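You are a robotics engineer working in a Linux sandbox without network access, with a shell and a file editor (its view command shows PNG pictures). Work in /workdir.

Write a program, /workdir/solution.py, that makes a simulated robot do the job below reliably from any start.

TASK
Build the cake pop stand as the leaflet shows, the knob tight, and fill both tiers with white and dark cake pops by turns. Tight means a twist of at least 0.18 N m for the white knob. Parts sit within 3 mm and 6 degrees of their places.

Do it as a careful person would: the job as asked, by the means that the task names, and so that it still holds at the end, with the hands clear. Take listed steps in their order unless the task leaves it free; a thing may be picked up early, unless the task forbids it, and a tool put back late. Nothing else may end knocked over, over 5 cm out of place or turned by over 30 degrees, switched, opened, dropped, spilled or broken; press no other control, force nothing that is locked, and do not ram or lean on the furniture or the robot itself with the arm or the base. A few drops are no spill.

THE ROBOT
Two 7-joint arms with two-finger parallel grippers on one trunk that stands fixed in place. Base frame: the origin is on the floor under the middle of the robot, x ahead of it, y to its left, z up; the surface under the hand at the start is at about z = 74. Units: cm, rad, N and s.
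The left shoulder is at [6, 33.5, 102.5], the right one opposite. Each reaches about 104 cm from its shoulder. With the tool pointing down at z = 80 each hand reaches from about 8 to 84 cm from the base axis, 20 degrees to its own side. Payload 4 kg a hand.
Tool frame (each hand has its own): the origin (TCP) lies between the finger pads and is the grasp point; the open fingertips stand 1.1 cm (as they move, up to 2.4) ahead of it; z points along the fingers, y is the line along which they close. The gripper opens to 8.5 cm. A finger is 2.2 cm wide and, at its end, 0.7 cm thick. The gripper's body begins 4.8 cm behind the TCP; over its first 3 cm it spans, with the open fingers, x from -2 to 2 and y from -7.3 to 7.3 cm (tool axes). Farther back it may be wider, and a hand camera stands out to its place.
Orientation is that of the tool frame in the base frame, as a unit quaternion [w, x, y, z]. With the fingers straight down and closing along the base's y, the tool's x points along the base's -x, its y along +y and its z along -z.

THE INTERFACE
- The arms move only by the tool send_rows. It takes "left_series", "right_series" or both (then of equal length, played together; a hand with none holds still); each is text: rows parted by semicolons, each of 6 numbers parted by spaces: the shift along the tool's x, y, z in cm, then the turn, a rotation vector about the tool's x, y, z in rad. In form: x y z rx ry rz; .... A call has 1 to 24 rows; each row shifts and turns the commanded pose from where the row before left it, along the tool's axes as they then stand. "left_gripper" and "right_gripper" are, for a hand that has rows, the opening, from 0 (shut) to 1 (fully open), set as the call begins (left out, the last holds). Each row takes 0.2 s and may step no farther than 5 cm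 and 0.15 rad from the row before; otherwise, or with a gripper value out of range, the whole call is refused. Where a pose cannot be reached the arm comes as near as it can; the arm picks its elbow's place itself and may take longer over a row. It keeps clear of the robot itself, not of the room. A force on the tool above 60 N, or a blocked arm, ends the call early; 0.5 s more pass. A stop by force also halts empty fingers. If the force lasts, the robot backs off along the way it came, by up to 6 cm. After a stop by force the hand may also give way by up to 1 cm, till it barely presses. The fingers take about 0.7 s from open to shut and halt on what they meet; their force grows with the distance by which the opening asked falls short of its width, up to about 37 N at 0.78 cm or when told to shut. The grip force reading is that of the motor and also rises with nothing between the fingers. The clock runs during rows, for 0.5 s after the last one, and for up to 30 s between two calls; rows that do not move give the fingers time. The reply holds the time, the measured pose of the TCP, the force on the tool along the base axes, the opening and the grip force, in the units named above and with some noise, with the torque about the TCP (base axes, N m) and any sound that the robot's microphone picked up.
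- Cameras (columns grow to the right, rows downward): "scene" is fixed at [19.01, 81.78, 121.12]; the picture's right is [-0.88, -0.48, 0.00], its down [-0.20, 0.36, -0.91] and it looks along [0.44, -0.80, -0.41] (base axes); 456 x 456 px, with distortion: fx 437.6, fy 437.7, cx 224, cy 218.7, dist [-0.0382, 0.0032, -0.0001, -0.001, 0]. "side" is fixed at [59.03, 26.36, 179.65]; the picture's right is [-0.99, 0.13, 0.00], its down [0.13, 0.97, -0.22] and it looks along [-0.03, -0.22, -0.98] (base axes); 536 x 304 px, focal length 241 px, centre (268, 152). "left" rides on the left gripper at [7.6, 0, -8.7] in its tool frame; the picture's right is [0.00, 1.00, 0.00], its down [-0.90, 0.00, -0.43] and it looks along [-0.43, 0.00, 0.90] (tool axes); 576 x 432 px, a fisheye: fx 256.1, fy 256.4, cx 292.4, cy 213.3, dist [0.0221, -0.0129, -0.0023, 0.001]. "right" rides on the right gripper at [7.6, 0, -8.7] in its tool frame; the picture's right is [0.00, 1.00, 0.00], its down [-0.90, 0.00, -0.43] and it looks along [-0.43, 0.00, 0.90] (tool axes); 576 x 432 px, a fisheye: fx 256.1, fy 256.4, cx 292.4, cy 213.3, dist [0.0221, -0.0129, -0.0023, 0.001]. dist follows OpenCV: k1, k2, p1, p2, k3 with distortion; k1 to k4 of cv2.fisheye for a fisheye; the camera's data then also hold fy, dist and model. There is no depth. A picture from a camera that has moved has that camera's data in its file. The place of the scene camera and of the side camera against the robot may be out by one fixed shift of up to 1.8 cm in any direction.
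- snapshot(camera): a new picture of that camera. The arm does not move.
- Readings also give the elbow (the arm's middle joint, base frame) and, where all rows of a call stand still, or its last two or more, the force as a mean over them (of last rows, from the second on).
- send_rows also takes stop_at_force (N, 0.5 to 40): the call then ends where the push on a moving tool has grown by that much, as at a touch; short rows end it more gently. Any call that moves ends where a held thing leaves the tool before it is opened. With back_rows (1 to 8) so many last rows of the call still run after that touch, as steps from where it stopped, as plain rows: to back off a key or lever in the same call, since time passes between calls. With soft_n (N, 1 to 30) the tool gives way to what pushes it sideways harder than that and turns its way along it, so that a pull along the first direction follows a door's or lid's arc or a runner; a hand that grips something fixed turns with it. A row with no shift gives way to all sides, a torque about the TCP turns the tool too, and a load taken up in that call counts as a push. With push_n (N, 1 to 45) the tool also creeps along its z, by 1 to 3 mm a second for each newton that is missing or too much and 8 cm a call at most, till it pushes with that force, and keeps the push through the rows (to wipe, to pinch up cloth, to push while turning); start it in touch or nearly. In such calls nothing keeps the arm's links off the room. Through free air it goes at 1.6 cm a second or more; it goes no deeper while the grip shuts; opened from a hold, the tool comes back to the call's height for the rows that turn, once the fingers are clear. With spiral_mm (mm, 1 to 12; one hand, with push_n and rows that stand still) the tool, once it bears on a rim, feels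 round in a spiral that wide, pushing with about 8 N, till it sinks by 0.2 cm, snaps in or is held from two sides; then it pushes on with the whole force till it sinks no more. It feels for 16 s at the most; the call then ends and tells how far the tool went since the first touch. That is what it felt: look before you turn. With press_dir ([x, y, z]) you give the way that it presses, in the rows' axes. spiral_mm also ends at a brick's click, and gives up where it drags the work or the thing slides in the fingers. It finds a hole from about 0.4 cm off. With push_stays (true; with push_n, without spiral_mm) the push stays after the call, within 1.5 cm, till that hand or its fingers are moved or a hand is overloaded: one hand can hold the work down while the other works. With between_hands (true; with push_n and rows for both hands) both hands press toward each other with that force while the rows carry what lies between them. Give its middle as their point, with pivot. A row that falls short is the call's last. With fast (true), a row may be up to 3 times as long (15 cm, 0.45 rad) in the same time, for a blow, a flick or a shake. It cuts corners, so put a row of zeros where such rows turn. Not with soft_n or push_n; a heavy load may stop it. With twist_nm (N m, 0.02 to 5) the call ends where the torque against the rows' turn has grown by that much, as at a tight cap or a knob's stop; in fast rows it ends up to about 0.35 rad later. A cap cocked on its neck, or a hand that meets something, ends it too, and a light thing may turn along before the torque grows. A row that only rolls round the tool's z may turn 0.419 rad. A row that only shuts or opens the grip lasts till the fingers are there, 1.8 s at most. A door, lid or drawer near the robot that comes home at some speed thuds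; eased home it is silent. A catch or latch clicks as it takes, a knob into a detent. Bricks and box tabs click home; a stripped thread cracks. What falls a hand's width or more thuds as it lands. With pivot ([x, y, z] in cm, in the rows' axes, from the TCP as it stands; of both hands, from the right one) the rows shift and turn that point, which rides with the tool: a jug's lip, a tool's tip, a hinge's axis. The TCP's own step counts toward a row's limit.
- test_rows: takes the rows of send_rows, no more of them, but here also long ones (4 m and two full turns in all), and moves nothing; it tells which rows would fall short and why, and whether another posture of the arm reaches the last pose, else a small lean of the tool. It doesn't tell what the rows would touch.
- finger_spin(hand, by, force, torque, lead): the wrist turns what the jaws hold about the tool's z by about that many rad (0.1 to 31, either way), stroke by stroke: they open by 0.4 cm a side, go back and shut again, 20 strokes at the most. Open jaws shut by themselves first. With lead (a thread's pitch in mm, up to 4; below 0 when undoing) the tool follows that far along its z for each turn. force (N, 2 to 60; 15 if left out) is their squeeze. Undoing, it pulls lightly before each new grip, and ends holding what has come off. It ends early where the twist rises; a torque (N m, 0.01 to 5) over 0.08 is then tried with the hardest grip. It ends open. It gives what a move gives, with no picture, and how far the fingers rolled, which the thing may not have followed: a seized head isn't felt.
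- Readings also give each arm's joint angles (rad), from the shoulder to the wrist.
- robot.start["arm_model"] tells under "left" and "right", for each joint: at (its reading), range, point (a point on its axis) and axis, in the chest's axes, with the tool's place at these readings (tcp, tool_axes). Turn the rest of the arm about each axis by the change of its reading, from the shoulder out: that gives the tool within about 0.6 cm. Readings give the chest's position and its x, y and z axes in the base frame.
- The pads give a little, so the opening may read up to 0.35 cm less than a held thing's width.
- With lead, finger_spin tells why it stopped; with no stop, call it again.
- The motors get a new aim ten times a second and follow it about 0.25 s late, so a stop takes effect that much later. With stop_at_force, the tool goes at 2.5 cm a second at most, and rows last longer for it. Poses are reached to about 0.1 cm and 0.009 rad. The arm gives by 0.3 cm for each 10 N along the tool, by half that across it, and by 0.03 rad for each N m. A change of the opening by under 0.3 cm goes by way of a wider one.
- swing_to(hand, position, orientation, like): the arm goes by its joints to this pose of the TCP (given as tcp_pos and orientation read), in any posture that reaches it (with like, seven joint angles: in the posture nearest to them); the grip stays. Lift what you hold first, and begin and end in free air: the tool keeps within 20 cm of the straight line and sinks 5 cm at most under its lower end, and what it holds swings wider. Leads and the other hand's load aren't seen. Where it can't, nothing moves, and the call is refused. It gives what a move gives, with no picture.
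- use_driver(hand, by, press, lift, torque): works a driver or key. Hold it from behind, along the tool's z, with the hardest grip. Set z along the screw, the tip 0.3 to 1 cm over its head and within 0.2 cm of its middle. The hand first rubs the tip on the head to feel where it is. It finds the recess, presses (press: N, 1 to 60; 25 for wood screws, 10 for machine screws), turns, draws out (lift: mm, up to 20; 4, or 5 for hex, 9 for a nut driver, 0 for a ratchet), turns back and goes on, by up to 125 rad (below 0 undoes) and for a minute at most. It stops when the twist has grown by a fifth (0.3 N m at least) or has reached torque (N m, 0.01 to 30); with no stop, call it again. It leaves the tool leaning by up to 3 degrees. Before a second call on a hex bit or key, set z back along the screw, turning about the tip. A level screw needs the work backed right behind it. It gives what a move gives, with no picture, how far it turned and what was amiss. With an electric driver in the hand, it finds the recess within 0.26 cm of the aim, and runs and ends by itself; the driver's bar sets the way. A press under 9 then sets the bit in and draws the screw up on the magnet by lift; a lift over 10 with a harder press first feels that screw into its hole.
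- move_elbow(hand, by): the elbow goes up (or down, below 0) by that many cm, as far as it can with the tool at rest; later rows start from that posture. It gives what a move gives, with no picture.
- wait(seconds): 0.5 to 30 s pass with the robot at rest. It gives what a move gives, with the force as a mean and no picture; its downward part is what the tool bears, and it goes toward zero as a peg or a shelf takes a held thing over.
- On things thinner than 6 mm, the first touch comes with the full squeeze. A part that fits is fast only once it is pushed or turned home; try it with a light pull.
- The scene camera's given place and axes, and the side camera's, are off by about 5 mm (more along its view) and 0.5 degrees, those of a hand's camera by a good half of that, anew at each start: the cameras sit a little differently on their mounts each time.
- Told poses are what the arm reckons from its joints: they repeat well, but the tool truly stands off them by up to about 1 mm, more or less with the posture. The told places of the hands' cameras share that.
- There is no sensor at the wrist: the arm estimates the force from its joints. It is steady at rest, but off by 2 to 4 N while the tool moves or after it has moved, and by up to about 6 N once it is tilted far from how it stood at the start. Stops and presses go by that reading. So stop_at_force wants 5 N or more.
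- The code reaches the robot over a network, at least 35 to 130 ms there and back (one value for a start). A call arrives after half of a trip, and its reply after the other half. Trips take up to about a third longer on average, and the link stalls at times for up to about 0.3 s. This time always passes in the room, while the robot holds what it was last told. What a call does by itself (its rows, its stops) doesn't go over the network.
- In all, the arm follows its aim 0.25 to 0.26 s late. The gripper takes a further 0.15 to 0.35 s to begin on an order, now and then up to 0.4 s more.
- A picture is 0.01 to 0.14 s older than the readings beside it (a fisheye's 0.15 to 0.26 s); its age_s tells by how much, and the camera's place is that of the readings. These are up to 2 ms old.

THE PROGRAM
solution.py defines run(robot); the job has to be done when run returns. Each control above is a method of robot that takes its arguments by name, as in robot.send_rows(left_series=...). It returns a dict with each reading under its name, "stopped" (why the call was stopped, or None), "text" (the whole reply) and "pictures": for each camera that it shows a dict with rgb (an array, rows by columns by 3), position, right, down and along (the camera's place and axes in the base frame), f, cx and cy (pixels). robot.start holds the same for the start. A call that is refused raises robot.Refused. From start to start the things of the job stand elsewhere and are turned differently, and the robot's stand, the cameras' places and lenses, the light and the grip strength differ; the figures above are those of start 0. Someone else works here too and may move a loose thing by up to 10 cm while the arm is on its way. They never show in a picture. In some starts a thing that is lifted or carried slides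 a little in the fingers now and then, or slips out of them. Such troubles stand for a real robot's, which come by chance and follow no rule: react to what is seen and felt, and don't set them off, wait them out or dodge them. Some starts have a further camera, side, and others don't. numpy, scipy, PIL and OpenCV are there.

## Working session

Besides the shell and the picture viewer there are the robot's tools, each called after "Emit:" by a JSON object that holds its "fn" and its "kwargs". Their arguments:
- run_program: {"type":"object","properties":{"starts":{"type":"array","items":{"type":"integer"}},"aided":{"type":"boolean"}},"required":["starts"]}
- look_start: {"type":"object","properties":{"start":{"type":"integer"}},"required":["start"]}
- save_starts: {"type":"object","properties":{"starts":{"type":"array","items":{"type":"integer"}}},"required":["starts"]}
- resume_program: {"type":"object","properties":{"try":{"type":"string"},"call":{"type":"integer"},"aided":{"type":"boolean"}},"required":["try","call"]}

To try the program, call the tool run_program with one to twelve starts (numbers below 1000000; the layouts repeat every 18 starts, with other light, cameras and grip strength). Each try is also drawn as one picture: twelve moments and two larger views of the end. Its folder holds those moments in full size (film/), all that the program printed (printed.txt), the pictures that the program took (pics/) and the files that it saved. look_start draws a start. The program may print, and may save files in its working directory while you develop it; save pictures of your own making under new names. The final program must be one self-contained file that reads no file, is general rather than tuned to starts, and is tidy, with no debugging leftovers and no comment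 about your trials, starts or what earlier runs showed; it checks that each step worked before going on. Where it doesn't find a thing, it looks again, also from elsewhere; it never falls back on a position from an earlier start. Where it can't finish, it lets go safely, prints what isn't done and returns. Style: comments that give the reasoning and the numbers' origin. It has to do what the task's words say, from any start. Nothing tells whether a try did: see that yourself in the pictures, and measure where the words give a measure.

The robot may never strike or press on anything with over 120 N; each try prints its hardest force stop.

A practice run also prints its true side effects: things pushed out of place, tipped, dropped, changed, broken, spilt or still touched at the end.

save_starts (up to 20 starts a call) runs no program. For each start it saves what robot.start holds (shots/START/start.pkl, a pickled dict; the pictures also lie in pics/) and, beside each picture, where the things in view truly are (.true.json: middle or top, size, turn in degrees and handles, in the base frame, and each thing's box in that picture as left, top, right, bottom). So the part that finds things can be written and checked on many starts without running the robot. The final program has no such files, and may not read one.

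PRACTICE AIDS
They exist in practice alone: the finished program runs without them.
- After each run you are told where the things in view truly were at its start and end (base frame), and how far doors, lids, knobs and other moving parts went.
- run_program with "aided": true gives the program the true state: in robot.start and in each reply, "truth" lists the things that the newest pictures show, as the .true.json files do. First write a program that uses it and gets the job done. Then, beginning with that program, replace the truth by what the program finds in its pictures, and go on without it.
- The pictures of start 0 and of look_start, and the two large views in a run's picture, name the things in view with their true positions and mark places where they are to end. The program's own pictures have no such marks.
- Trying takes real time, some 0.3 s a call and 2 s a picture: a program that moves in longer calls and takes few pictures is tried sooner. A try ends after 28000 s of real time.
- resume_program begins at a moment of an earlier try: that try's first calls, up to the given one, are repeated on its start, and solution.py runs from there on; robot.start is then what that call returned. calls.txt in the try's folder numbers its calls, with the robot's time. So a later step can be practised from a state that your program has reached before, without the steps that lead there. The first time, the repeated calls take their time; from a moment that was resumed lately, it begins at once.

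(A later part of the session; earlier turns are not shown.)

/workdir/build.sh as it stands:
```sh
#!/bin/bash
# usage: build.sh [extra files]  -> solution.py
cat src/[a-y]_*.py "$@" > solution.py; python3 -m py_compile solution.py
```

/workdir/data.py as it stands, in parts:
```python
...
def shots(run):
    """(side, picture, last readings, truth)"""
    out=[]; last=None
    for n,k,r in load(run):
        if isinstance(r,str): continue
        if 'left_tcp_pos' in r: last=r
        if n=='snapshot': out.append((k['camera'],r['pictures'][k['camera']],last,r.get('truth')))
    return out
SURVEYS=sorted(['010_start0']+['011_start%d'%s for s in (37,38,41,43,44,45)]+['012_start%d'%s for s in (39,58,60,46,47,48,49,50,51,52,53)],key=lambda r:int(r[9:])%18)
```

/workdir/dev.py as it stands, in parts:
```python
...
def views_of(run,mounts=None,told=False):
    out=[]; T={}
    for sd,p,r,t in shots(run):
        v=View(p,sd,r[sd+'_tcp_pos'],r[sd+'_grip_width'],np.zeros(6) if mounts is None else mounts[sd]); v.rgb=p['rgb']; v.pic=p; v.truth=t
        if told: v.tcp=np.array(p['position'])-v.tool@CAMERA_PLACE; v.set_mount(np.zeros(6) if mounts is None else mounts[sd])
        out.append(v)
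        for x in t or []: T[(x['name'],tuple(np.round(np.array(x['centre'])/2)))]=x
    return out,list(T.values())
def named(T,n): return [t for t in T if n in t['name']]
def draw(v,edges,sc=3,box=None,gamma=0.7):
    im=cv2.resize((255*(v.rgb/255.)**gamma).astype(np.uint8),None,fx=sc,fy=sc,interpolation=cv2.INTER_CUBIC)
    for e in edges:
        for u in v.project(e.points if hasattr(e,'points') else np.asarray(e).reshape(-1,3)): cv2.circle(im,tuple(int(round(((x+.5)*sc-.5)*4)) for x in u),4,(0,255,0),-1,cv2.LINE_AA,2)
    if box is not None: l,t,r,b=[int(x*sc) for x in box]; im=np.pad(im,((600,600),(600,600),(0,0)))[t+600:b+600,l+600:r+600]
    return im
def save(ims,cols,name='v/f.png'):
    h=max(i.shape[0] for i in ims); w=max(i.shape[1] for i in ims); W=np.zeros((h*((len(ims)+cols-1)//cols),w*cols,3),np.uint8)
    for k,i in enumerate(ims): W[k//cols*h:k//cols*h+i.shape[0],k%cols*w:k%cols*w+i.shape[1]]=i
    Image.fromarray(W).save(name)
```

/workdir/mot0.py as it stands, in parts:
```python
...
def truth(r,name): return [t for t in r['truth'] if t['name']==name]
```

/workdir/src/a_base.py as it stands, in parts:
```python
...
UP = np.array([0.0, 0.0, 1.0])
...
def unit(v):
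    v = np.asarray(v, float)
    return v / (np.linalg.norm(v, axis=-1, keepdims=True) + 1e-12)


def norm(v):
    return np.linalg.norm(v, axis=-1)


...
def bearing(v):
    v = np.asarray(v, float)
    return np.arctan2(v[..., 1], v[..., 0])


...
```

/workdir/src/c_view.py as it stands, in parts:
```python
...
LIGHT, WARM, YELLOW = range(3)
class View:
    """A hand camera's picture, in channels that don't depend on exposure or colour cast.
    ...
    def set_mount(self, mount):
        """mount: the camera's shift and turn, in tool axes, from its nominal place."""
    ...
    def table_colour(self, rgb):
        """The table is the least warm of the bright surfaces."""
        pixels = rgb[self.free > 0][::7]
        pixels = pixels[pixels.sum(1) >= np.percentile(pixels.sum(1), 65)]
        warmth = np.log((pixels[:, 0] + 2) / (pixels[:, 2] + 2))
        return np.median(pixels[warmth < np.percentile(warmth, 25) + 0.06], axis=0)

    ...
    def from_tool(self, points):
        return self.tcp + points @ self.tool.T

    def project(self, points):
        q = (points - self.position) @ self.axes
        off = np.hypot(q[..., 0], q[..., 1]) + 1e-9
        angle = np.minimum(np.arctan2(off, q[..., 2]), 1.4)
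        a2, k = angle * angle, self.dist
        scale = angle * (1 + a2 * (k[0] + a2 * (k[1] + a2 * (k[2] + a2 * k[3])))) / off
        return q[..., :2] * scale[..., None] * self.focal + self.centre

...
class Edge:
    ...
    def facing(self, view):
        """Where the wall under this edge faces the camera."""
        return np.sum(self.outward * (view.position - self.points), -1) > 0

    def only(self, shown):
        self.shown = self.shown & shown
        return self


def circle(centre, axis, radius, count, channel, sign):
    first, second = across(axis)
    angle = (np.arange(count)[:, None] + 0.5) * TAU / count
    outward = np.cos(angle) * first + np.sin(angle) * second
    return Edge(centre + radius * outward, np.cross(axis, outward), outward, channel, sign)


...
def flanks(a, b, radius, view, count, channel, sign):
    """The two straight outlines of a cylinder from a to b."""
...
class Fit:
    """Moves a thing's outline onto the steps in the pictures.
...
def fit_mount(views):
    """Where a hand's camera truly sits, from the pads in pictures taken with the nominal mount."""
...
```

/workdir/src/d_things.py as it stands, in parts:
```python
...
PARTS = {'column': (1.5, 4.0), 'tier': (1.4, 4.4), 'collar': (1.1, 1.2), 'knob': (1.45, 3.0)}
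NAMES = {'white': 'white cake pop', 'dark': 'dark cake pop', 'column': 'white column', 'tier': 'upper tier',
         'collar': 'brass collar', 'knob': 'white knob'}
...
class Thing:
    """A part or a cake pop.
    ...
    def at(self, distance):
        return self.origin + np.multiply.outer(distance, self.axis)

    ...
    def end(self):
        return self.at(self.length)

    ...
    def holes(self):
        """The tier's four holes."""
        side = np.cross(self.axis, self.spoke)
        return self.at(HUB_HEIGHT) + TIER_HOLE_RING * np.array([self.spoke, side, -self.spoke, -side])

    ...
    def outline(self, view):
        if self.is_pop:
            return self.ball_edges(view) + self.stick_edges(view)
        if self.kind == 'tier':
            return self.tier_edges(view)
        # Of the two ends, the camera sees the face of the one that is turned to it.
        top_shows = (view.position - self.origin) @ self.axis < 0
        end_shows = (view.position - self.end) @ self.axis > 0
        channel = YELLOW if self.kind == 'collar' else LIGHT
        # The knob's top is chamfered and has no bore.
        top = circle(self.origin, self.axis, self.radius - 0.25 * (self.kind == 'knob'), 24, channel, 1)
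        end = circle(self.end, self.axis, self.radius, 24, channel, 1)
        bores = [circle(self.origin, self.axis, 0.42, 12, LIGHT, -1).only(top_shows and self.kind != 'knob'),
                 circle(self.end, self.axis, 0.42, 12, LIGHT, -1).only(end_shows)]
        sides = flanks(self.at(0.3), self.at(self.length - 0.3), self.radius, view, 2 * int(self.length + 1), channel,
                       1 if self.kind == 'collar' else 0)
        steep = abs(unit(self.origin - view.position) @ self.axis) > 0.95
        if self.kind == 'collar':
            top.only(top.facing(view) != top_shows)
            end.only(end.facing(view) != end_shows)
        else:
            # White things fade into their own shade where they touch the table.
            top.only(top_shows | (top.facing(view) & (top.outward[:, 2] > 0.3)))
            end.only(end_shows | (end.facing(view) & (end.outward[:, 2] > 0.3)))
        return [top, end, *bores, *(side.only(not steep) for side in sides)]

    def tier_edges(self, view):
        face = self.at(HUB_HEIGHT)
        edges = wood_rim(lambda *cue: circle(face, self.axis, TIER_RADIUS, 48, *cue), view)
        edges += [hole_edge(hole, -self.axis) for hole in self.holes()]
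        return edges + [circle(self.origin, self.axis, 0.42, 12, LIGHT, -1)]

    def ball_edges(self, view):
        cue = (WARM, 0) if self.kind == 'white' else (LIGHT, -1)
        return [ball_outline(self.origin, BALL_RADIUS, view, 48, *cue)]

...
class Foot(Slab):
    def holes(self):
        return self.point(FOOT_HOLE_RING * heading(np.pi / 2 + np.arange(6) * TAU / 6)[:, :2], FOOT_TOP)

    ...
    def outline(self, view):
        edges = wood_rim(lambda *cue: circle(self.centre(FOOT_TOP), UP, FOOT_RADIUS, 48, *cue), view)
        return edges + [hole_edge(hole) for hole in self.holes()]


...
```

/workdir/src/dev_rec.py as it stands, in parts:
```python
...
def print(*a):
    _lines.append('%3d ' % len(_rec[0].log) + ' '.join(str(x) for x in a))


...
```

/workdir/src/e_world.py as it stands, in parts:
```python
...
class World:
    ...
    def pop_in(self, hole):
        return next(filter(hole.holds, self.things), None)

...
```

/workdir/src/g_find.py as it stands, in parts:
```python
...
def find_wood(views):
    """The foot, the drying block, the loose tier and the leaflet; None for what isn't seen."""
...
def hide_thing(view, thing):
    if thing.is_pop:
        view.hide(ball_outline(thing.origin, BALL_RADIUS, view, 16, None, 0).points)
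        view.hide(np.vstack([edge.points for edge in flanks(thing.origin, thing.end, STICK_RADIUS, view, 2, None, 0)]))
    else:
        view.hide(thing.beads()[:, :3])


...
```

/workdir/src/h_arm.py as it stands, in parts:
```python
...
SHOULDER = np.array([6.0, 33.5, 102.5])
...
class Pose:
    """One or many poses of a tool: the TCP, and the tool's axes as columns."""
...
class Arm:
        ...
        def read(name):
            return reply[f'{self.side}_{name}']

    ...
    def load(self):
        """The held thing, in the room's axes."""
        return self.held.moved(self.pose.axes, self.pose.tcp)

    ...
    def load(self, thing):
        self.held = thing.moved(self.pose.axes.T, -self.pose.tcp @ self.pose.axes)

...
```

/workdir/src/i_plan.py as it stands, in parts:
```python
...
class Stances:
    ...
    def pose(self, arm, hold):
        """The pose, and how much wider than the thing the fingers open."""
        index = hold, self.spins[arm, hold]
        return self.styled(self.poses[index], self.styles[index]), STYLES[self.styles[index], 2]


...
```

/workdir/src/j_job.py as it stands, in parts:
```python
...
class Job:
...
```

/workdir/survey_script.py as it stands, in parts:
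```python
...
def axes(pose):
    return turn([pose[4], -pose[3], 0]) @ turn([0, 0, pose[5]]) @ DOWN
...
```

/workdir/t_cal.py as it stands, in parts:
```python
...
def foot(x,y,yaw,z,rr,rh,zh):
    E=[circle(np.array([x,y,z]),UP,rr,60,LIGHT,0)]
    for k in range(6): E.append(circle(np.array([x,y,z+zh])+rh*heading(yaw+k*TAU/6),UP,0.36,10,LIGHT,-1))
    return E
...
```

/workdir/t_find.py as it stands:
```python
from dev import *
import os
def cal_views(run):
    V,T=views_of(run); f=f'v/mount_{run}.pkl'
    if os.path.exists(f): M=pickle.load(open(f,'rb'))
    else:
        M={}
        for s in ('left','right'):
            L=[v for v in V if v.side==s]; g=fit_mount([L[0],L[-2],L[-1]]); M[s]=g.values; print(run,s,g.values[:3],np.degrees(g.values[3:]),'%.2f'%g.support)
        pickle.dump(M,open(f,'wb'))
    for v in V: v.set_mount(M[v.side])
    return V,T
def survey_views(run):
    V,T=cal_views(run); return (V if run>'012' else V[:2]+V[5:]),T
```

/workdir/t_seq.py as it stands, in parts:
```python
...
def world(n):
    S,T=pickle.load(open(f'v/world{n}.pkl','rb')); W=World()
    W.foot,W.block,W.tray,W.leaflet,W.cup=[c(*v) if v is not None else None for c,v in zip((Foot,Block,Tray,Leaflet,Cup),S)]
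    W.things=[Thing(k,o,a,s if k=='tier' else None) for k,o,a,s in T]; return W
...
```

View /workdir/v/f.png

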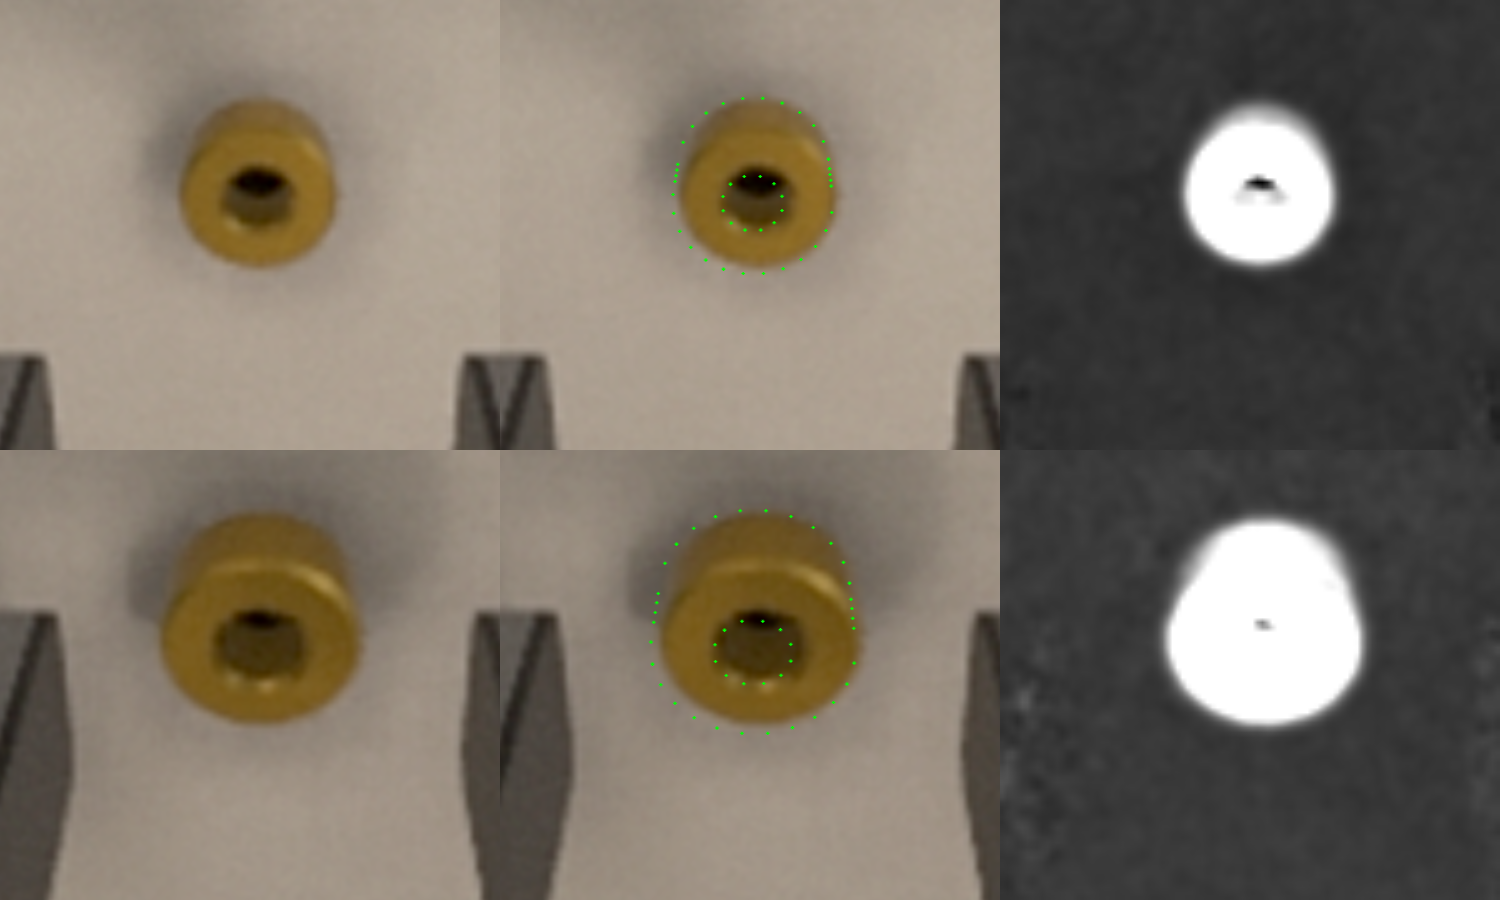

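```bash
cd /workdir && ls runs | head -30 | tr '\n' ' '; cat > t_k.py <<'E'
from dev import *
import os
for run in sorted(os.listdir('runs')):
    if run>'010': break
    try: S=shots(run)
    except Exception as e: print(run,'x'); continue
    for i,(sd,p,r,t) in enumerate(S):
        if sd in('left','right') and t:
            for k in named(t,'knob'):
                d=norm(np.array(k['centre'])-p['position'])
                if d<22: print(run,i,sd,'%.1f'%d,k['centre'],k['size'],r[sd+'_grip_width'])
E
python3 t_k.py
```

```text
002_start0 004_start0 005_start0 006_start0 007_start0 008_start0 009_start0 010_start0 010_start3 011_start37 011_start38 011_start40 011_start41 011_start42 011_start43 011_start44 011_start45 012_start39 012_start46 012_start47 012_start48 012_start49 012_start50 012_start51 012_start52 012_start53 012_start58 012_start60 013_start0 002_start0 x
004_start0 x
005_start0 x
006_start0 x
007_start0 x
008_start0 x
009_start0 x
```

```bash
cd /workdir && ls runs/00[5-9]_start0 runs/008_start0/pics | head -80 | tr '\n' ' '; python3 - <<'E'
import pickle
from data import *
for run in ('006_start0','007_start0','008_start0','009_start0'):
    try: shots(run)
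    except Exception as e: print(run,repr(e))
E
```

```text
runs/005_start0: calls.txt film film.png pics printed.txt shots.pkl solution.py  runs/006_start0: calls.txt film film.png pics printed.txt solution.py  runs/007_start0: calls.txt film film.png pics printed.txt solution.py  runs/008_start0: calls.txt film film.png pics printed.txt solution.py  runs/008_start0/pics: 110_scene.json 110_scene.png 115_scene.json 115_scene.png 120_scene.json 120_scene.png 125_scene.json 125_scene.png 130_scene.json 130_scene.png 135_scene.json 135_scene.png 140_scene.json 140_scene.png 144_scene.json 144_scene.png 146_scene.json 146_scene.png 151_scene.json 151_scene.png 156_scene.json 156_scene.png 161_scene.json 161_scene.png 166_scene.json 166_scene.png 171_scene.json 171_scene.png  runs/009_start0: calls.txt film film.png pics printed.txt solution.py 006_start0 FileNotFoundError(2, 'No such file or directory')
007_start0 FileNotFoundError(2, 'No such file or directory')
008_start0 FileNotFoundError(2, 'No such file or directory')
009_start0 FileNotFoundError(2, 'No such file or directory')
```

```bash
cd /workdir && cat > src/dev_rec.py <<'E'


class Recorder:
    """Development only: logs every call and reply (without the pixels)."""
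    def __init__(self, robot):
        self._robot = robot
        self.start = robot.start
        self.Refused = robot.Refused
        self.log = [('start', {}, self._slim(robot.start))]
        self.t = 0

    @staticmethod
    def _slim(r):
        out = dict(r)
        out['pictures'] = {c: {k: v for k, v in p.items() if k != 'rgb'} for c, p in r['pictures'].items()}
        return out

    def __getattr__(self, name):
        def call(**kw):
            try:
                r = getattr(self._robot, name)(**kw)
            except self.Refused as e:
                self.log.append((name, kw, str(e)))
                raise
            self.log.append((name, kw, self._slim(r)))
            self.t = r.get('t', self.t)
            return r
        return call


_run, _print, _lines, _rec, _looks, _look, _init = run, print, [], [], [], Arm.look, Job.__init__


def print(*a):
    _lines.append('%3d/%-3d ' % (len(_rec[0].log), len(_looks) - 1) + ' '.join(str(x) for x in a))


def _plain(t):
    return t and (t.kind, t.origin.copy(), t.axis.copy(), t.spoke.copy())


def _job_init(self, robot):
    _rec.append(self)
    _init(self, robot)


def _arm_look(self):
    import sys
    view, w, f = _look(self), _rec[1].world, sys._getframe(1)
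    slabs = {n: getattr(w, n) and getattr(w, n).values.copy() for n in ('foot', 'block', 'tray', 'leaflet', 'cup')}
    about = {n: _plain(v) for n, v in f.f_locals.items() if isinstance(v, Thing)}
    _looks.append(dict(call=len(_rec[0].log) - 1, side=self.side, tcp=self.pose.tcp.copy(), axes=self.pose.axes.copy(), opening=self.opening,
                       mount=self.mount.copy(), held=_plain(self.held), width=self.width, slabs=slabs, things=[_plain(t) for t in w.things], built=list(w.built),
                       tier_turn=w.tier_turn, caller=f.f_code.co_name + '<' + f.f_back.f_code.co_name, about=about))
    return view


Arm.look, Job.__init__ = _arm_look, _job_init


def run(robot):
    import pickle, traceback
    rec = Recorder(robot); _rec.append(rec)
    np.set_printoptions(precision=2, suppress=True, linewidth=200)
    try:
        _run(rec)
    except Exception:
        _lines.append(traceback.format_exc()); _print(_lines[-1][-300:])
    finally:
        pickle.dump(rec.log, open('log.pkl', 'wb'))
        pickle.dump(_looks, open('looks.pkl', 'wb'))
        open('dev.txt', 'w').write('\n'.join(_lines) + '\n')
        _print('\n'.join(l for l in _lines if l[8:9] not in ' ' and ' -> ' not in l and not l.startswith('Traceback'))[-700:])
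E
cat >> dev.py <<'E'
class Look:
    """One recorded look: view(), world, arm (pose, held, load), about (Things among the caller's locals), truth."""
    def __init__(s,run,i,d,pic,truth):
        s.run,s.i,s.d,s.pic,s.truth,s.caller=run,i,d,pic,truth,d['caller']
        s.about={k:Thing(*v) for k,v in d['about'].items()}
        w=s.world=World()
        for n,c in dict(foot=Foot,block=Block,tray=Tray,leaflet=Leaflet,cup=Cup).items():
            if d['slabs'][n] is not None: setattr(w,n,c(*d['slabs'][n]))
        w.things=[Thing(*t) for t in d['things']]; w.built=d['built']; w.tier_turn=d['tier_turn']
        a=s.arm=Arm.__new__(Arm); a.side=d['side']; a.sign=1 if a.side=='left' else -1; a.shoulder=SHOULDER*[1,a.sign,1]
        a.pose=Pose(d['tcp'],d['axes']); a.opening=d['opening']; a.width=d['width']; a.mount=d['mount']; a.held=d['held'] and Thing(*d['held'])
    def view(s,mount=None):
        p=dict(s.pic); p['rgb']=np.array(Image.open(p['file']).convert('RGB'))
        v=View(p,s.d['side'],s.d['tcp'],s.d['opening'],s.d['mount'] if mount is None else mount); v.rgb=p['rgb']; return v
def looks(run):
    log=pickle.load(open(f'runs/{run}/log.pkl','rb')); D=pickle.load(open(f'runs/{run}/looks.pkl','rb'))
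    fs=sorted((f for f in glob.glob(f'runs/{run}/pics/*.png') if not f.split('/')[-1].startswith('000_') and f.split('_')[-1] in('left.png','right.png')),key=lambda f:int(f.split('/')[-1].split('_')[0]))
    return [Look(run,i,d,dict(log[d['call']][2]['pictures'][d['side']],file=f),log[d['call']][2].get('truth')) for i,(d,f) in enumerate(zip(D,fs))]
def shown(edges): return [e.points[e.shown] for e in edges if e.shown.any()]
def crop(v,p,edges=(),r=50,sc=4):
    u=v.project(np.asarray(p,float)); return draw(v,edges,sc,(u[0]-r,u[1]-r,u[0]+r,u[1]+r))[:2*r*sc,:2*r*sc]
E
cat > t_close.py <<'E'
from dev import *
from t_find import *
run='013_start0'
V,T=views_of(run)
M={'left':fit_mount([V[0],V[5],V[6]]).values,'right':fit_mount([V[7],V[12],V[13]]).values}
for v in V:
    v.set_mount(M[v.side])
    rgb=cv2.GaussianBlur(np.float32(v.rgb),(0,0),0.7); rgb=(rgb+2)/(v.table_colour(rgb)+2); rgb=cv2.GaussianBlur(rgb,(0,0),.6)
    v.channels.append(np.float32(2*rgb[...,1]-rgb[...,0]-rgb[...,2])); v.channels.append(np.float32(rgb[...,0]-rgb[...,2]))
for ch in (2,3,4,0):
  sg=-1 if ch==0 else 1
  for vs in ([V[-2]],[V[-1]],V[-2:]):
    def out(x,view):
        o=np.array([x[0],x[1],75.2])
        top=circle(o,-UP,x[2],24,ch,sg); end=circle(o-1.2*UP,-UP,x[3],24,ch,sg)
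        return [top.only(~top.facing(view)),end.only(end.facing(view)),circle(o,-UP,x[4],12,LIGHT,-1)]
    f=Fit(vs,out,[65.6,45.8,1.05,1.05,.48],[.3,.3,.2,.2,.2]); print(ch,f.values.round(3),'%.2f %.2f'%(f.support,f.swell))
ims=[]
for r in (SURVEYS[0],SURVEYS[5],SURVEYS[9]):
    V,T=survey_views(r); k=named(T,'knob')[0]; c=np.array(k['centre']); print(k)
    for v in sorted(V,key=lambda v:norm(v.position-c))[:4]:
        ims.append(crop(v,c,[],30,6))
save(ims,4)
E
OMP_NUM_THREADS=1 python3 t_close.py
```

```text
2 [65.51 45.71  0.99  0.91  0.47] 0.89 -0.10
2 [65.51 45.69  0.99  0.92  0.47] 0.92 -0.11
2 [65.51 45.7   0.99  0.92  0.47] 0.92 -0.13
3 [65.52 45.72  1.04  0.97  0.47] 0.91 -0.06
3 [65.51 45.69  1.05  0.96  0.47] 0.92 -0.07
3 [65.51 45.7   1.04  0.96  0.47] 0.91 -0.07
4 [65.52 45.72  1.06  0.99  0.47] 0.97 -0.03
4 [65.51 45.7   1.07  0.98  0.47] 0.94 -0.06
4 [65.51 45.71  1.06  0.98  0.47] 0.97 -0.05
0 [65.51 45.72  1.09  1.02  0.47] 1.00 -0.01
0 [65.51 45.7   1.08  1.    0.46] 0.97 -0.05
0 [65.51 45.71  1.08  1.01  0.47] 0.99 0.02
{'name': 'white knob', 'centre': [68.4, 23.0, 75.9], 'size': [2.9, 2.9, 3.0], 'yaw': -90.0, 'tilt': 0, 'foot_top_z': [74.4, 77.4]}
{'name': 'white knob', 'centre': [68.4, 23.0, 75.9], 'size': [2.9, 2.9, 3.0], 'yaw': -90.0, 'tilt': 0, 'foot_top_z': [74.4, 77.4]}
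{'name': 'white knob', 'centre': [73.4, 33.0, 75.9], 'size': [2.9, 2.9, 3.0], 'yaw': -90.0, 'tilt': 0, 'foot_top_z': [74.4, 77.4]}
```

View /workdir/v/f.png

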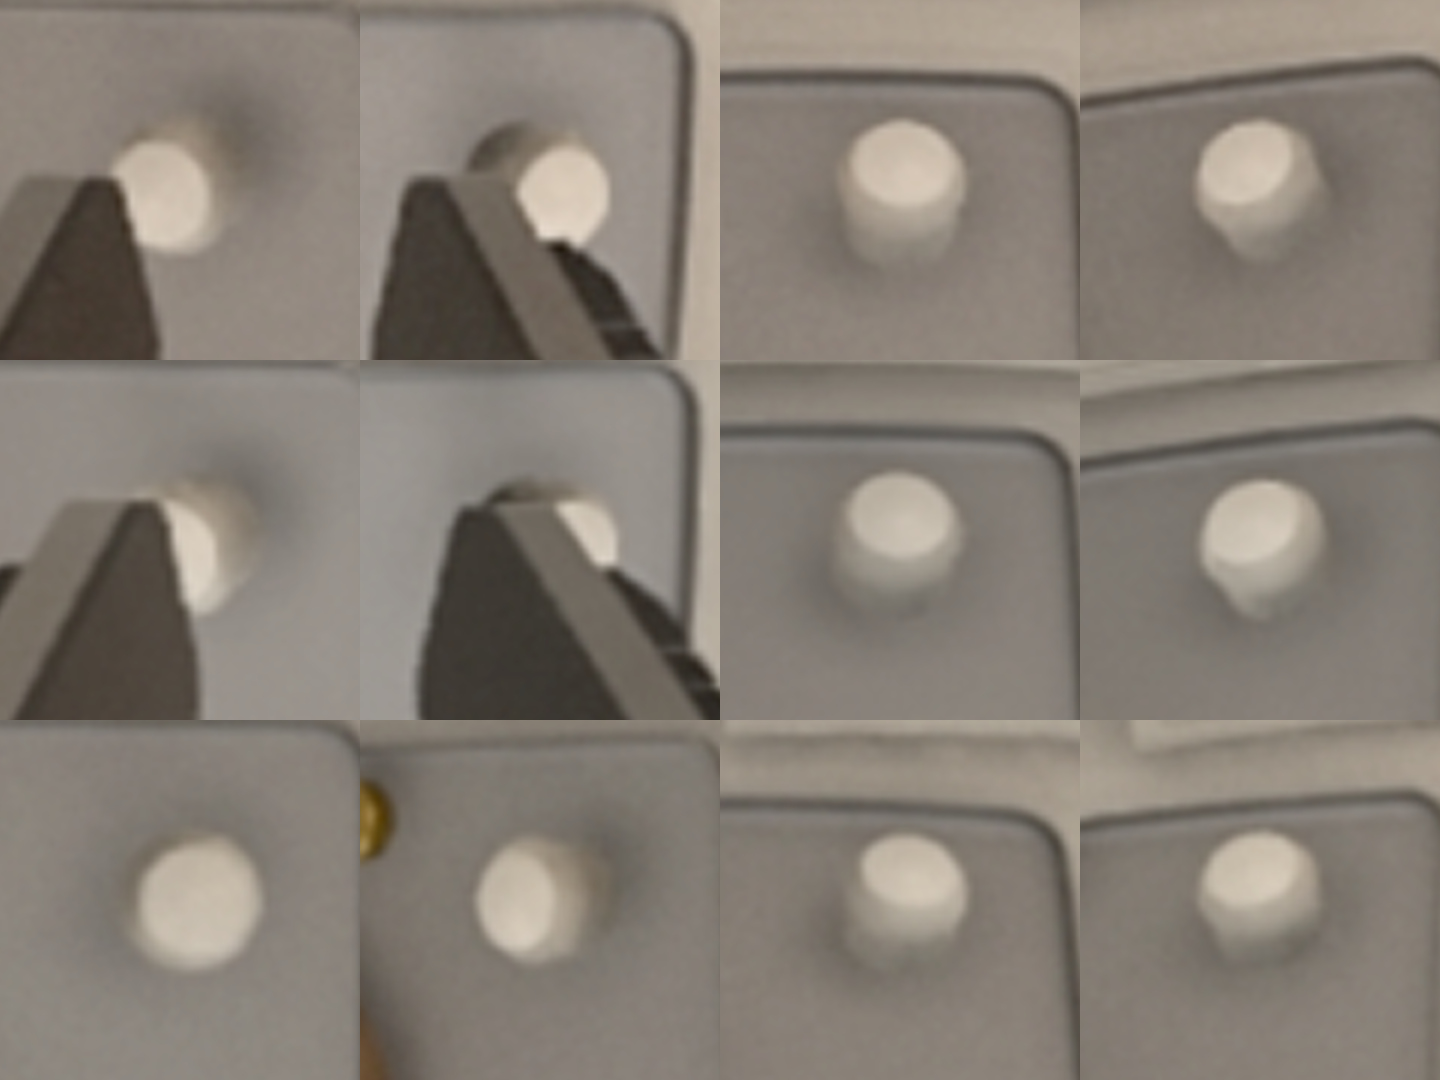

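```bash
cd /workdir && python3 - <<'E'
import re
p='src/d_things.py'; s=open(p).read()
old=s[s.index("        channel = YELLOW if self.kind == 'collar' else LIGHT"):s.index("        steep = abs(unit(")]
new='''        channel = YELLOW if self.kind == 'collar' else LIGHT
        top_radius, side_radius, end_radius = OUTLINE_RADII[self.kind]
        top = circle(self.origin, self.axis, top_radius, 24, channel, 1)
        end = circle(self.end, self.axis, end_radius, 24, channel, 1)
        # The knob's top has no bore.
        bores = [circle(self.origin, self.axis, BORE_RADIUS, 12, LIGHT, -1).only(top_shows and self.kind != 'knob'),
                 circle(self.end, self.axis, BORE_RADIUS, 12, LIGHT, -1).only(end_shows)]
        sides = flanks(self.at(0.3), self.at(self.length - 0.3), side_radius, view, 2 * int(self.length + 1), channel,
                       1 if self.kind == 'collar' else 0)
'''
s=s.replace(old,new)
s=s.replace("NAMES = {","# Their edges are rounded, so the top, the side and the underside show with these radii.\nOUTLINE_RADII = {'column': (1.5, 1.5, 1.5), 'collar': (0.99, 0.97, 0.93), 'knob': (1.15, 1.35, 1.25)}\nBORE_RADIUS = 0.47\nNAMES = {")
s=s.replace("circle(self.origin, self.axis, 0.42, 12, LIGHT, -1)]","circle(self.origin, self.axis, BORE_RADIUS, 12, LIGHT, -1)]")
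open(p,'w').write(s)
E
cat > t_close.py <<'E'
from dev import *
run='013_start0'
V,T=views_of(run)
M={'left':fit_mount([V[0],V[5],V[6]]).values,'right':fit_mount([V[7],V[12],V[13]]).values}
for v in V: v.set_mount(M[v.side])
ims=[]
for v in V[14:16]:
    def out(x,view):
        o=np.array([x[0],x[1],78.4])
        top=circle(o,-UP,x[2],24,LIGHT,1)
        return [top,circle(o,-UP,x[3],12,LIGHT,-1)]
    f=Fit([v],out,[56.3,23,1.45,.48],[.3,.3,.2,.2]); print(f.values.round(3),'%.2f %.2f'%(f.support,f.swell))
    ims.append(crop(v,[56.3,23,77.5],shown(out(f.values,v)),60,3))
for v in V[16:18]: ims.append(crop(v,v.from_tool(np.array([0,0,3.])),[],60,3))
for v in V[18:20]:
    def out(x,view):
        o=np.array([x[0],x[1],78.8])
        top=circle(o,-UP,x[2],24,LIGHT,0)
        return [top,circle(o,-UP,x[3],12,LIGHT,-1)]
    f=Fit([v],out,[62.3,34.2,1.35,.48],[.3,.3,.2,.2]); print(f.values.round(3),'%.2f %.2f'%(f.support,f.swell))
    ims.append(crop(v,[62.3,34.2,77.5],shown(out(f.values,v)),90,2))
for v in V[20:22]: ims.append(crop(v,v.from_tool(np.array([0,0,3.])),[],180,1))
save(ims,4)
for n,k,r in load(run):
    if not isinstance(r,str) and r.get('truth'):
        print(n,[(t['name'][:6],t['centre'],t['yaw']) for t in r['truth'] if 'foot' in t['name'] or 'tier' in t['name'] or 'column' in t['name']]) if n=='snapshot' and int(r['pictures'][k['camera']]['file'].split('/')[-1][:3])>55 else 0
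E
OMP_NUM_THREADS=1 python3 t_close.py
```

```text
[56.39 23.08  1.48  0.41] 0.92 0.08
[56.24 22.93  1.38  0.53] 0.97 0.10
[62.33 34.22  1.36  0.46] 0.96 0.00
[62.31 34.23  1.35  0.47] 0.67 0.01
snapshot [('round ', [58.6, 5.0, 80.7], -91.0), ('white ', [58.6, 5.1, 90.7], -46.0), ('upper ', [62.4, 34.2, 76.6], -90.0)]
snapshot [('round ', [58.6, 5.0, 80.7], -91.0), ('white ', [58.6, 5.2, 90.3], -46.0), ('upper ', [62.4, 34.2, 76.6], -90.0)]
snapshot [('round ', [58.5, 5.2, 80.7], -91.0), ('white ', [58.5, 5.2, 78.8], -46.0), ('upper ', [62.4, 34.2, 76.6], -90.0)]
snapshot [('round ', [58.5, 5.2, 80.7], -91.0), ('white ', [58.5, 5.2, 78.8], -46.0), ('upper ', [62.4, 34.2, 76.6], -90.0)]
snapshot [('round ', [58.5, 5.2, 80.7], -91.0), ('white ', [58.5, 5.2, 78.8], -46.0), ('upper ', [58.6, 5.1, 91.0], -177.0)]
snapshot [('round ', [58.5, 5.2, 80.7], -91.0), ('white ', [58.5, 5.2, 78.8], -46.0), ('upper ', [58.5, 5.0, 90.6], -178.0)]
snapshot [('round ', [58.6, 5.3, 80.7], -91.0), ('white ', [58.6, 5.3, 78.8], -46.0), ('upper ', [58.6, 5.3, 83.0], -177.0)]
snapshot [('round ', [58.6, 5.3, 80.7], -91.0), ('white ', [58.6, 5.3, 78.8], -46.0), ('upper ', [58.6, 5.3, 83.0], -177.0)]
```

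View /workdir/v/f.png

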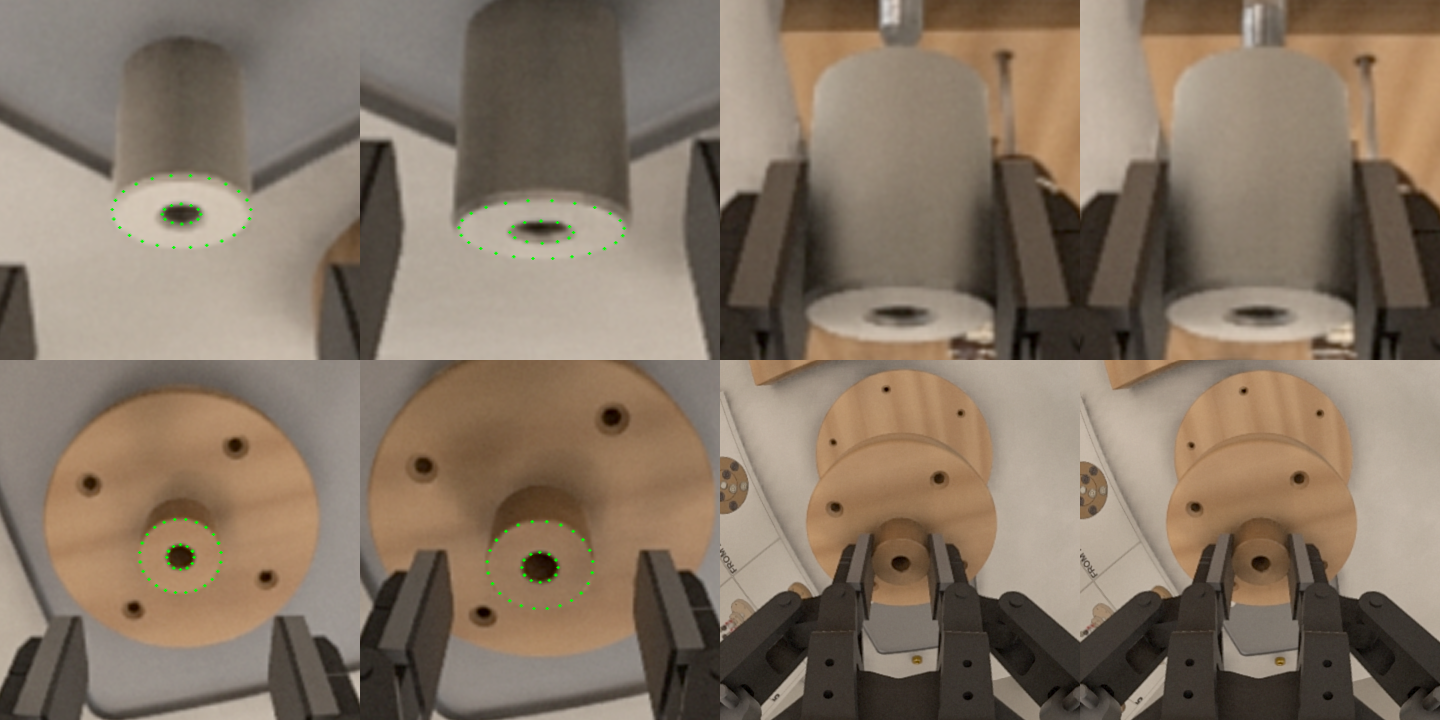

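```bash
cd /workdir && cat t_all.py | head -40; cat > t_y.py <<'E'
from t_find import *
for r in SURVEYS[:8]:
    V,T=survey_views(r); foot,block,tier,leaf=find_wood(V)
    tf,tt=named(T,'round')[0],named(T,'upper')[0]
    print(r,'foot %.1f true %.1f'%(np.degrees(foot.yaw),tf['yaw']),(foot.middle-tf['centre'])[:2],'tier %.1f true %.1f'%(np.degrees(bearing(tier.spoke))%90,tt['yaw']%90),(tier.origin-tt['centre'])[:2])
E
OMP_NUM_THREADS=1 python3 t_y.py
```

```text
from t_pops import *
for run in SURVEYS[int(sys.argv[1])::2]:
    V,T=survey_views(run); W=World(); W.foot,W.block,tier,W.leaflet=find_wood(V); W.tray=find_tray(V); W.cup=find_cup(V)
    W.things=[tier]; o=run[-2:]
    for k in ('column','collar','knob'):
        F=find_part(k,V,W); t=named(T,k)[0]; W.things.append(F[0][1])
        o+=' | %s %s %s'%(k,F[0][1].at(F[0][1].length/2)-t['centre'],np.array([f[0] for f in F[:3]]))
    print(o)
    P,D=find_pops(V,W); W.things+=P
    report(run,P,T)
    pickle.dump([[s and s.values for s in (W.foot,W.block,W.tray,W.leaflet,W.cup)],[(t.kind,t.origin,t.axis,t.spoke) for t in W.things]],open('v/world%d.pkl'%(int(run[9:])%18),'wb'))
010_start0 foot -0.8 true -91.0 [-0.15  0.08] tier 44.8 true 0.0 [-0.14  0.06]
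011_start37 foot -2.3 true -92.0 [-0.02  0.03] tier 45.4 true 0.0 [0.01 0.06]
011_start38 foot 9.4 true -81.0 [-0.08  0.01] tier 42.9 true 88.0 [-0.05 -0.01]
012_start39 foot -2.0 true -92.0 [-0.17 -0.06] tier 73.0 true 28.0 [0.1  0.01]
012_start58 foot -9.3 true -99.0 [ 0.14 -0.06] tier 19.8 true 65.0 [ 0.04 -0.01]
011_start41 foot -5.3 true -95.0 [-0.1  -0.07] tier 35.8 true 81.0 [-0.07 -0.02]
012_start60 foot -3.5 true -94.0 [-0.    0.02] tier 47.3 true 2.0 [-0.03  0.01]
011_start43 foot -8.4 true -98.0 [ 0.06 -0.02] tier 45.3 true 0.0 [0.01 0.08]
```

```bash
cd /workdir && sed -i "s/'column': (1.5, 1.5, 1.5)/'column': (1.43, 1.5, 1.45)/" src/d_things.py && ./build.sh src/dev_rec.py
```

```text
(no output)
```

Emit:
{"fn": "run_program", "kwargs": {"starts": [0], "aided": true}}

```text
start 0: the program ran to its end; ended at 479 s after 139 calls; force stops 0; side effects: pp pop5 is still touched; picture: runs/014_start0/film.png
truly, at the start (base frame, cm): round stand foot middle [58.6, 5.0, 80.7], turned -91.0 degrees; white column middle [56.4, 23.0, 76.4], turned -90.0 degrees; upper tier middle [62.4, 34.2, 76.6], turned -90.0 degrees; brass collar middle [65.6, 45.8, 74.6], turned -89.0 degrees; white cake pop middle [44.7, -20.4, 75.0], turned 180.0 degrees; dark cake pop middle [50.9, -24.6, 75.0], turned -15.0 degrees; white cake pop middle [55.3, -19.5, 80.0], turned -90.0 degrees; dark cake pop middle [62.4, -9.0, 80.0], turned -90.0 degrees; white cake pop middle [62.4, -15.9, 80.0], turned -90.0 degrees; dark cake pop middle [62.3, -30.0, 80.0], turned -90.0 degrees; white cake pop middle [62.4, -23.1, 80.0], turned -90.0 degrees; dark cake pop middle [69.3, -19.4, 80.0], turned -90.0 degrees; white cake pop middle [83.1, -18.4,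 75.0], turned -18.0 degrees; dark cake pop middle [69.3, -12.4, 80.0], turned -90.0 degrees; white knob middle [68.4, 23.0, 75.9], turned -90.0 degrees; drying block middle [62.4, -19.5, 75.8], turned -90.0 degrees
truly, at the end (base frame, cm): round stand foot middle [58.2, 5.3, 80.7], turned -91.0 degrees; white column middle [58.2, 5.4, 78.8], turned -47.0 degrees; upper tier middle [58.2, 5.3, 83.0], turned -91.0 degrees; brass collar middle [58.1, 5.3, 85.8], turned -91.0 degrees; white cake pop middle [44.7, -20.4, 75.0], turned 180.0 degrees; dark cake pop middle [50.9, -24.6, 75.0], turned -15.0 degrees; white cake pop middle [55.3, -19.5, 80.0], turned -90.0 degrees; dark cake pop middle [62.4, -9.0, 80.0], turned -90.0 degrees; white cake pop middle [62.4, -16.0, 80.0], turned -90.0 degrees; dark cake pop middle [61.6, 8.3, 90.3], turned -135.0 degrees; white cake pop middle [62.4, -23.1, 80.0], turned -90.0 degrees; dark cake pop middle [69.3, -19.4, 80.0], turned -90.0 degrees; white cake pop middle [83.1, -18.4, 75.0], turned -18.0 degrees; dark cake pop middle [69.3, -12.4, 80.0], turned -90.0 degrees; white knob middle [58.2, 5.3, 87.9], turned -109.0 degrees; cake pop leaflet middle [86.9, 11.9, 87.3], turned -88.0 degrees
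^^^^^^^^
  File "solution.py", line 1798, in plant
    mouth = self.sight_hole(self.look_at_load(arm, stick=True), hole)
  File "solution.py", line 1779, in sight_hole
    raise Trouble(f'the hole in the {hole.owner} is not where it was')
<run_path>.Trouble: the hole in the tier is not where it was
```

```bash
cd /workdir; head -70 runs/014_start0/dev.txt | cut -c1-200 | grep -v File
```

```text
 36/13  column [56.3 23.  78.4] -> [58.5  5.1 80.8] L pitch 30 yaw 0 style 0 cost 1.1
 40/14     resight column [ 0.03  0.04 -0.  ] 56 0.71
 43/15     resight column [-0.08 -0.12  0.  ] 56 0.93
 46/15     opening 2.96
 49/16     held column [-0.02 -0.01  0.   -0.  ] [0.08 0.08 0.01 0.02] 30 0.93 0.02
 49/16     foot [-0.01  0.04 -0.  ] 110 0.83
 51/17     held column [ 0. -0.  0.  0.] [0.08 0.08 0.01 0.02] 30 0.93 0.09
 51/17     foot [ 0.02 -0.01  0.  ] 113 0.83
 53/17     entry 1.14 False [-1.2 -0.9 -0.8]
 54/17     seat -0.01 False [-1.2 -0.9  1.5]
 56/17  tier [62.3 34.2 78.8] -> [58.5  5.1 85.2] L pitch 0 yaw 0 style 1 cost 1.0
 60/18     resight tier [ 0.03 -0.02  0.  ] 103 0.73
 63/19     resight tier [ 0.02 -0.   -0.04] 89 0.75
 66/19     opening 2.77
 69/20     held tier [-0.04  0.09  0.01 -0.02] [0.03 0.04 0.01 0.01] 96 0.67 -0.28
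 69/20     foot [-0.06  0.14 -0.  ] 62 0.97
 71/21     held tier [-0.02  0.01  0.   -0.  ] [0.02 0.03 0.01 0.01] 95 0.71 -0.23
 71/21     foot [ 0.   -0.03 -0.  ] 62 1.00
 73/21     entry 1.06 False [-1.6 -0.6 -1.6]
 74/21     seat -0.05 False [-0.8 -0.6 -1.4]
 76/21  collar [65.5 45.8 75.2] -> [58.5  5.2 86.4] L pitch 0 yaw 0 style 1 cost 2.3
 79/22     resight collar [ 0.03 -0.03  0.  ] 44 0.89
 82/23     resight collar [-0.02 -0.03  0.  ] 44 0.86
 85/23     opening 2.07
 88/24     held collar [-0.03 -0.01 -0.   -0.  ] [0.07 0.09 0.01 0.02] 26 0.60 -0.05
 88/24     foot [ 0.01 -0.1   0.  ] 71 0.96
 90/25     held collar [0. 0. 0. 0.] [0.07 0.09 0.01 0.02] 26 0.63 -0.02
 90/25     foot [0.02 0.01 0.  ] 70 0.96
 92/25     entry 1.16 False [-0.6 -0.2  0.7]
 93/25     seat 0.00 False [ 0.  -0.9  1.5]
 95/25  knob [68.3 23.  77.4] -> [58.5  5.2 89.4] L pitch 0 yaw 0 style 0 cost 0.8
 98/26     resight knob [ 0.19 -0.06 -0.  ] 40 0.77
101/27     resight knob [ 0.03 -0.01 -0.  ] 40 0.82
104/27     opening 2.85
111/27     press [ 0.06  0.1  -0.06] [-5.2 -7.2 26.1]
113/28     held knob [ 0.09  0.05  0.   -0.  ] [0.08 0.08 0.01 0.02] 15 0.58 -0.09
113/28     foot [ 0.06  0.05 -0.01] 72 0.97
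115/29     held knob [ 0.    0.01 -0.    0.  ] [0.08 0.08 0.01 0.02] 15 0.57 -0.04
115/29     foot [-0.01  0.02  0.  ] 71 0.94
117/29     entry 0.09 False [-1.7 -0.2  5.2]
118/29     spiral 0.48 None
119/29     spin None 12.008 -0.09 2.365
120/29     spin None 12.008 -0.10 1.862
121/29     spin None 12.008 -0.24 1.361
122/29     spin the twist at the wrist rose to the torque asked for 1.798 -0.14 0.293
124/29     twist stopped in row 2 (left hand): the torque grew by the amount asked; the commanded pose is now the measured one -0.14 -0.3
127/29  dark [ 62.  -29.8  84.2] -> [61.3  7.9 90.7] R pitch -15 yaw -0 style 0 cost 0.2
131/30     resight dark [ 0.25 -0.55  0.  ] 48 0.46
134/31     resight dark [-0.04 -0.12  0.  ] 48 0.42
137/31     opening 3.07
140/32     held dark [-0.03 -0.01  0.    0.  ] [0.06 0.09 0.01 0.02] 26 0.47 -0.01
140/32     stick 0.91 [-0.01 -0.02] [0.01 0.01] 20 0.90 0.22 turned 3.5
140/32     hole [0. 0.] 0 0.00 [0. 0.] 0 0.00
Traceback (most recent call last):
```

```bash
cd /workdir && for r in runs/012_* runs/014_start0; do echo $r $(stat -c %y $r/pics/000_left.png | cut -c12-19) $(stat -c %y $r/film.png | cut -c12-19); done; cat > t_close.py <<'E'
from dev import *
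L=looks('014_start0')
ims=[]
for i in (26,27,28): 
    l=L[i]; v=l.view(); t=l.arm.load if l.arm.held else l.about['thing']
    ims.append(crop(v,t.at(1.2),shown(t.outline(v)),60,3))
for i in (30,31):
    l=L[i]; v=l.view(); t=l.about['thing']
    ims.append(crop(v,t.origin,shown(t.ball_edges(v)),60,3))
l=L[32]; v=l.view(); t=l.arm.load
ims.append(crop(v,t.at(3),shown(t.outline(v))+[[h.mouth for h in l.world.holes()]],90,2))
hide_thing(v,t)
for th in l.world.things: hide_thing(v,th)
v.rgb=v.rgb*v.free[...,None]
ims.append(crop(v,t.at(3),[[h.mouth for h in l.world.holes()]],180,1))
print([ (h.owner,h.index,bool(l.world.pop_in(h))) for h in l.world.holes()])
save(ims,4)
E
OMP_NUM_THREADS=1 python3 t_close.py
```

```text
runs/012_start39 00:00:00 00:00:00
runs/012_start46 00:00:00 00:00:00
runs/012_start47 00:00:00 00:00:00
runs/012_start48 00:00:00 00:00:00
runs/012_start49 00:00:00 00:00:00
runs/012_start50 00:00:00 00:00:00
runs/012_start51 00:00:00 00:00:00
runs/012_start52 00:00:00 00:00:00
runs/012_start53 00:00:00 00:00:00
runs/012_start58 00:00:00 00:00:00
runs/012_start60 00:00:00 00:00:00
runs/014_start0 00:00:00 00:00:00
[('block', 0, False), ('block', 1, True), ('block', 2, False), ('block', 3, False), ('block', 4, True), ('block', 5, True), ('block', 6, True), ('block', 7, False), ('block', 8, True), ('block', 9, True), ('tier', 0, False), ('tier', 1, False), ('tier', 2, False), ('tier', 3, False), ('foot', 0, False), ('foot', 1, False), ('foot', 2, False), ('foot', 3, False), ('foot', 4, False), ('foot', 5, False)]
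```

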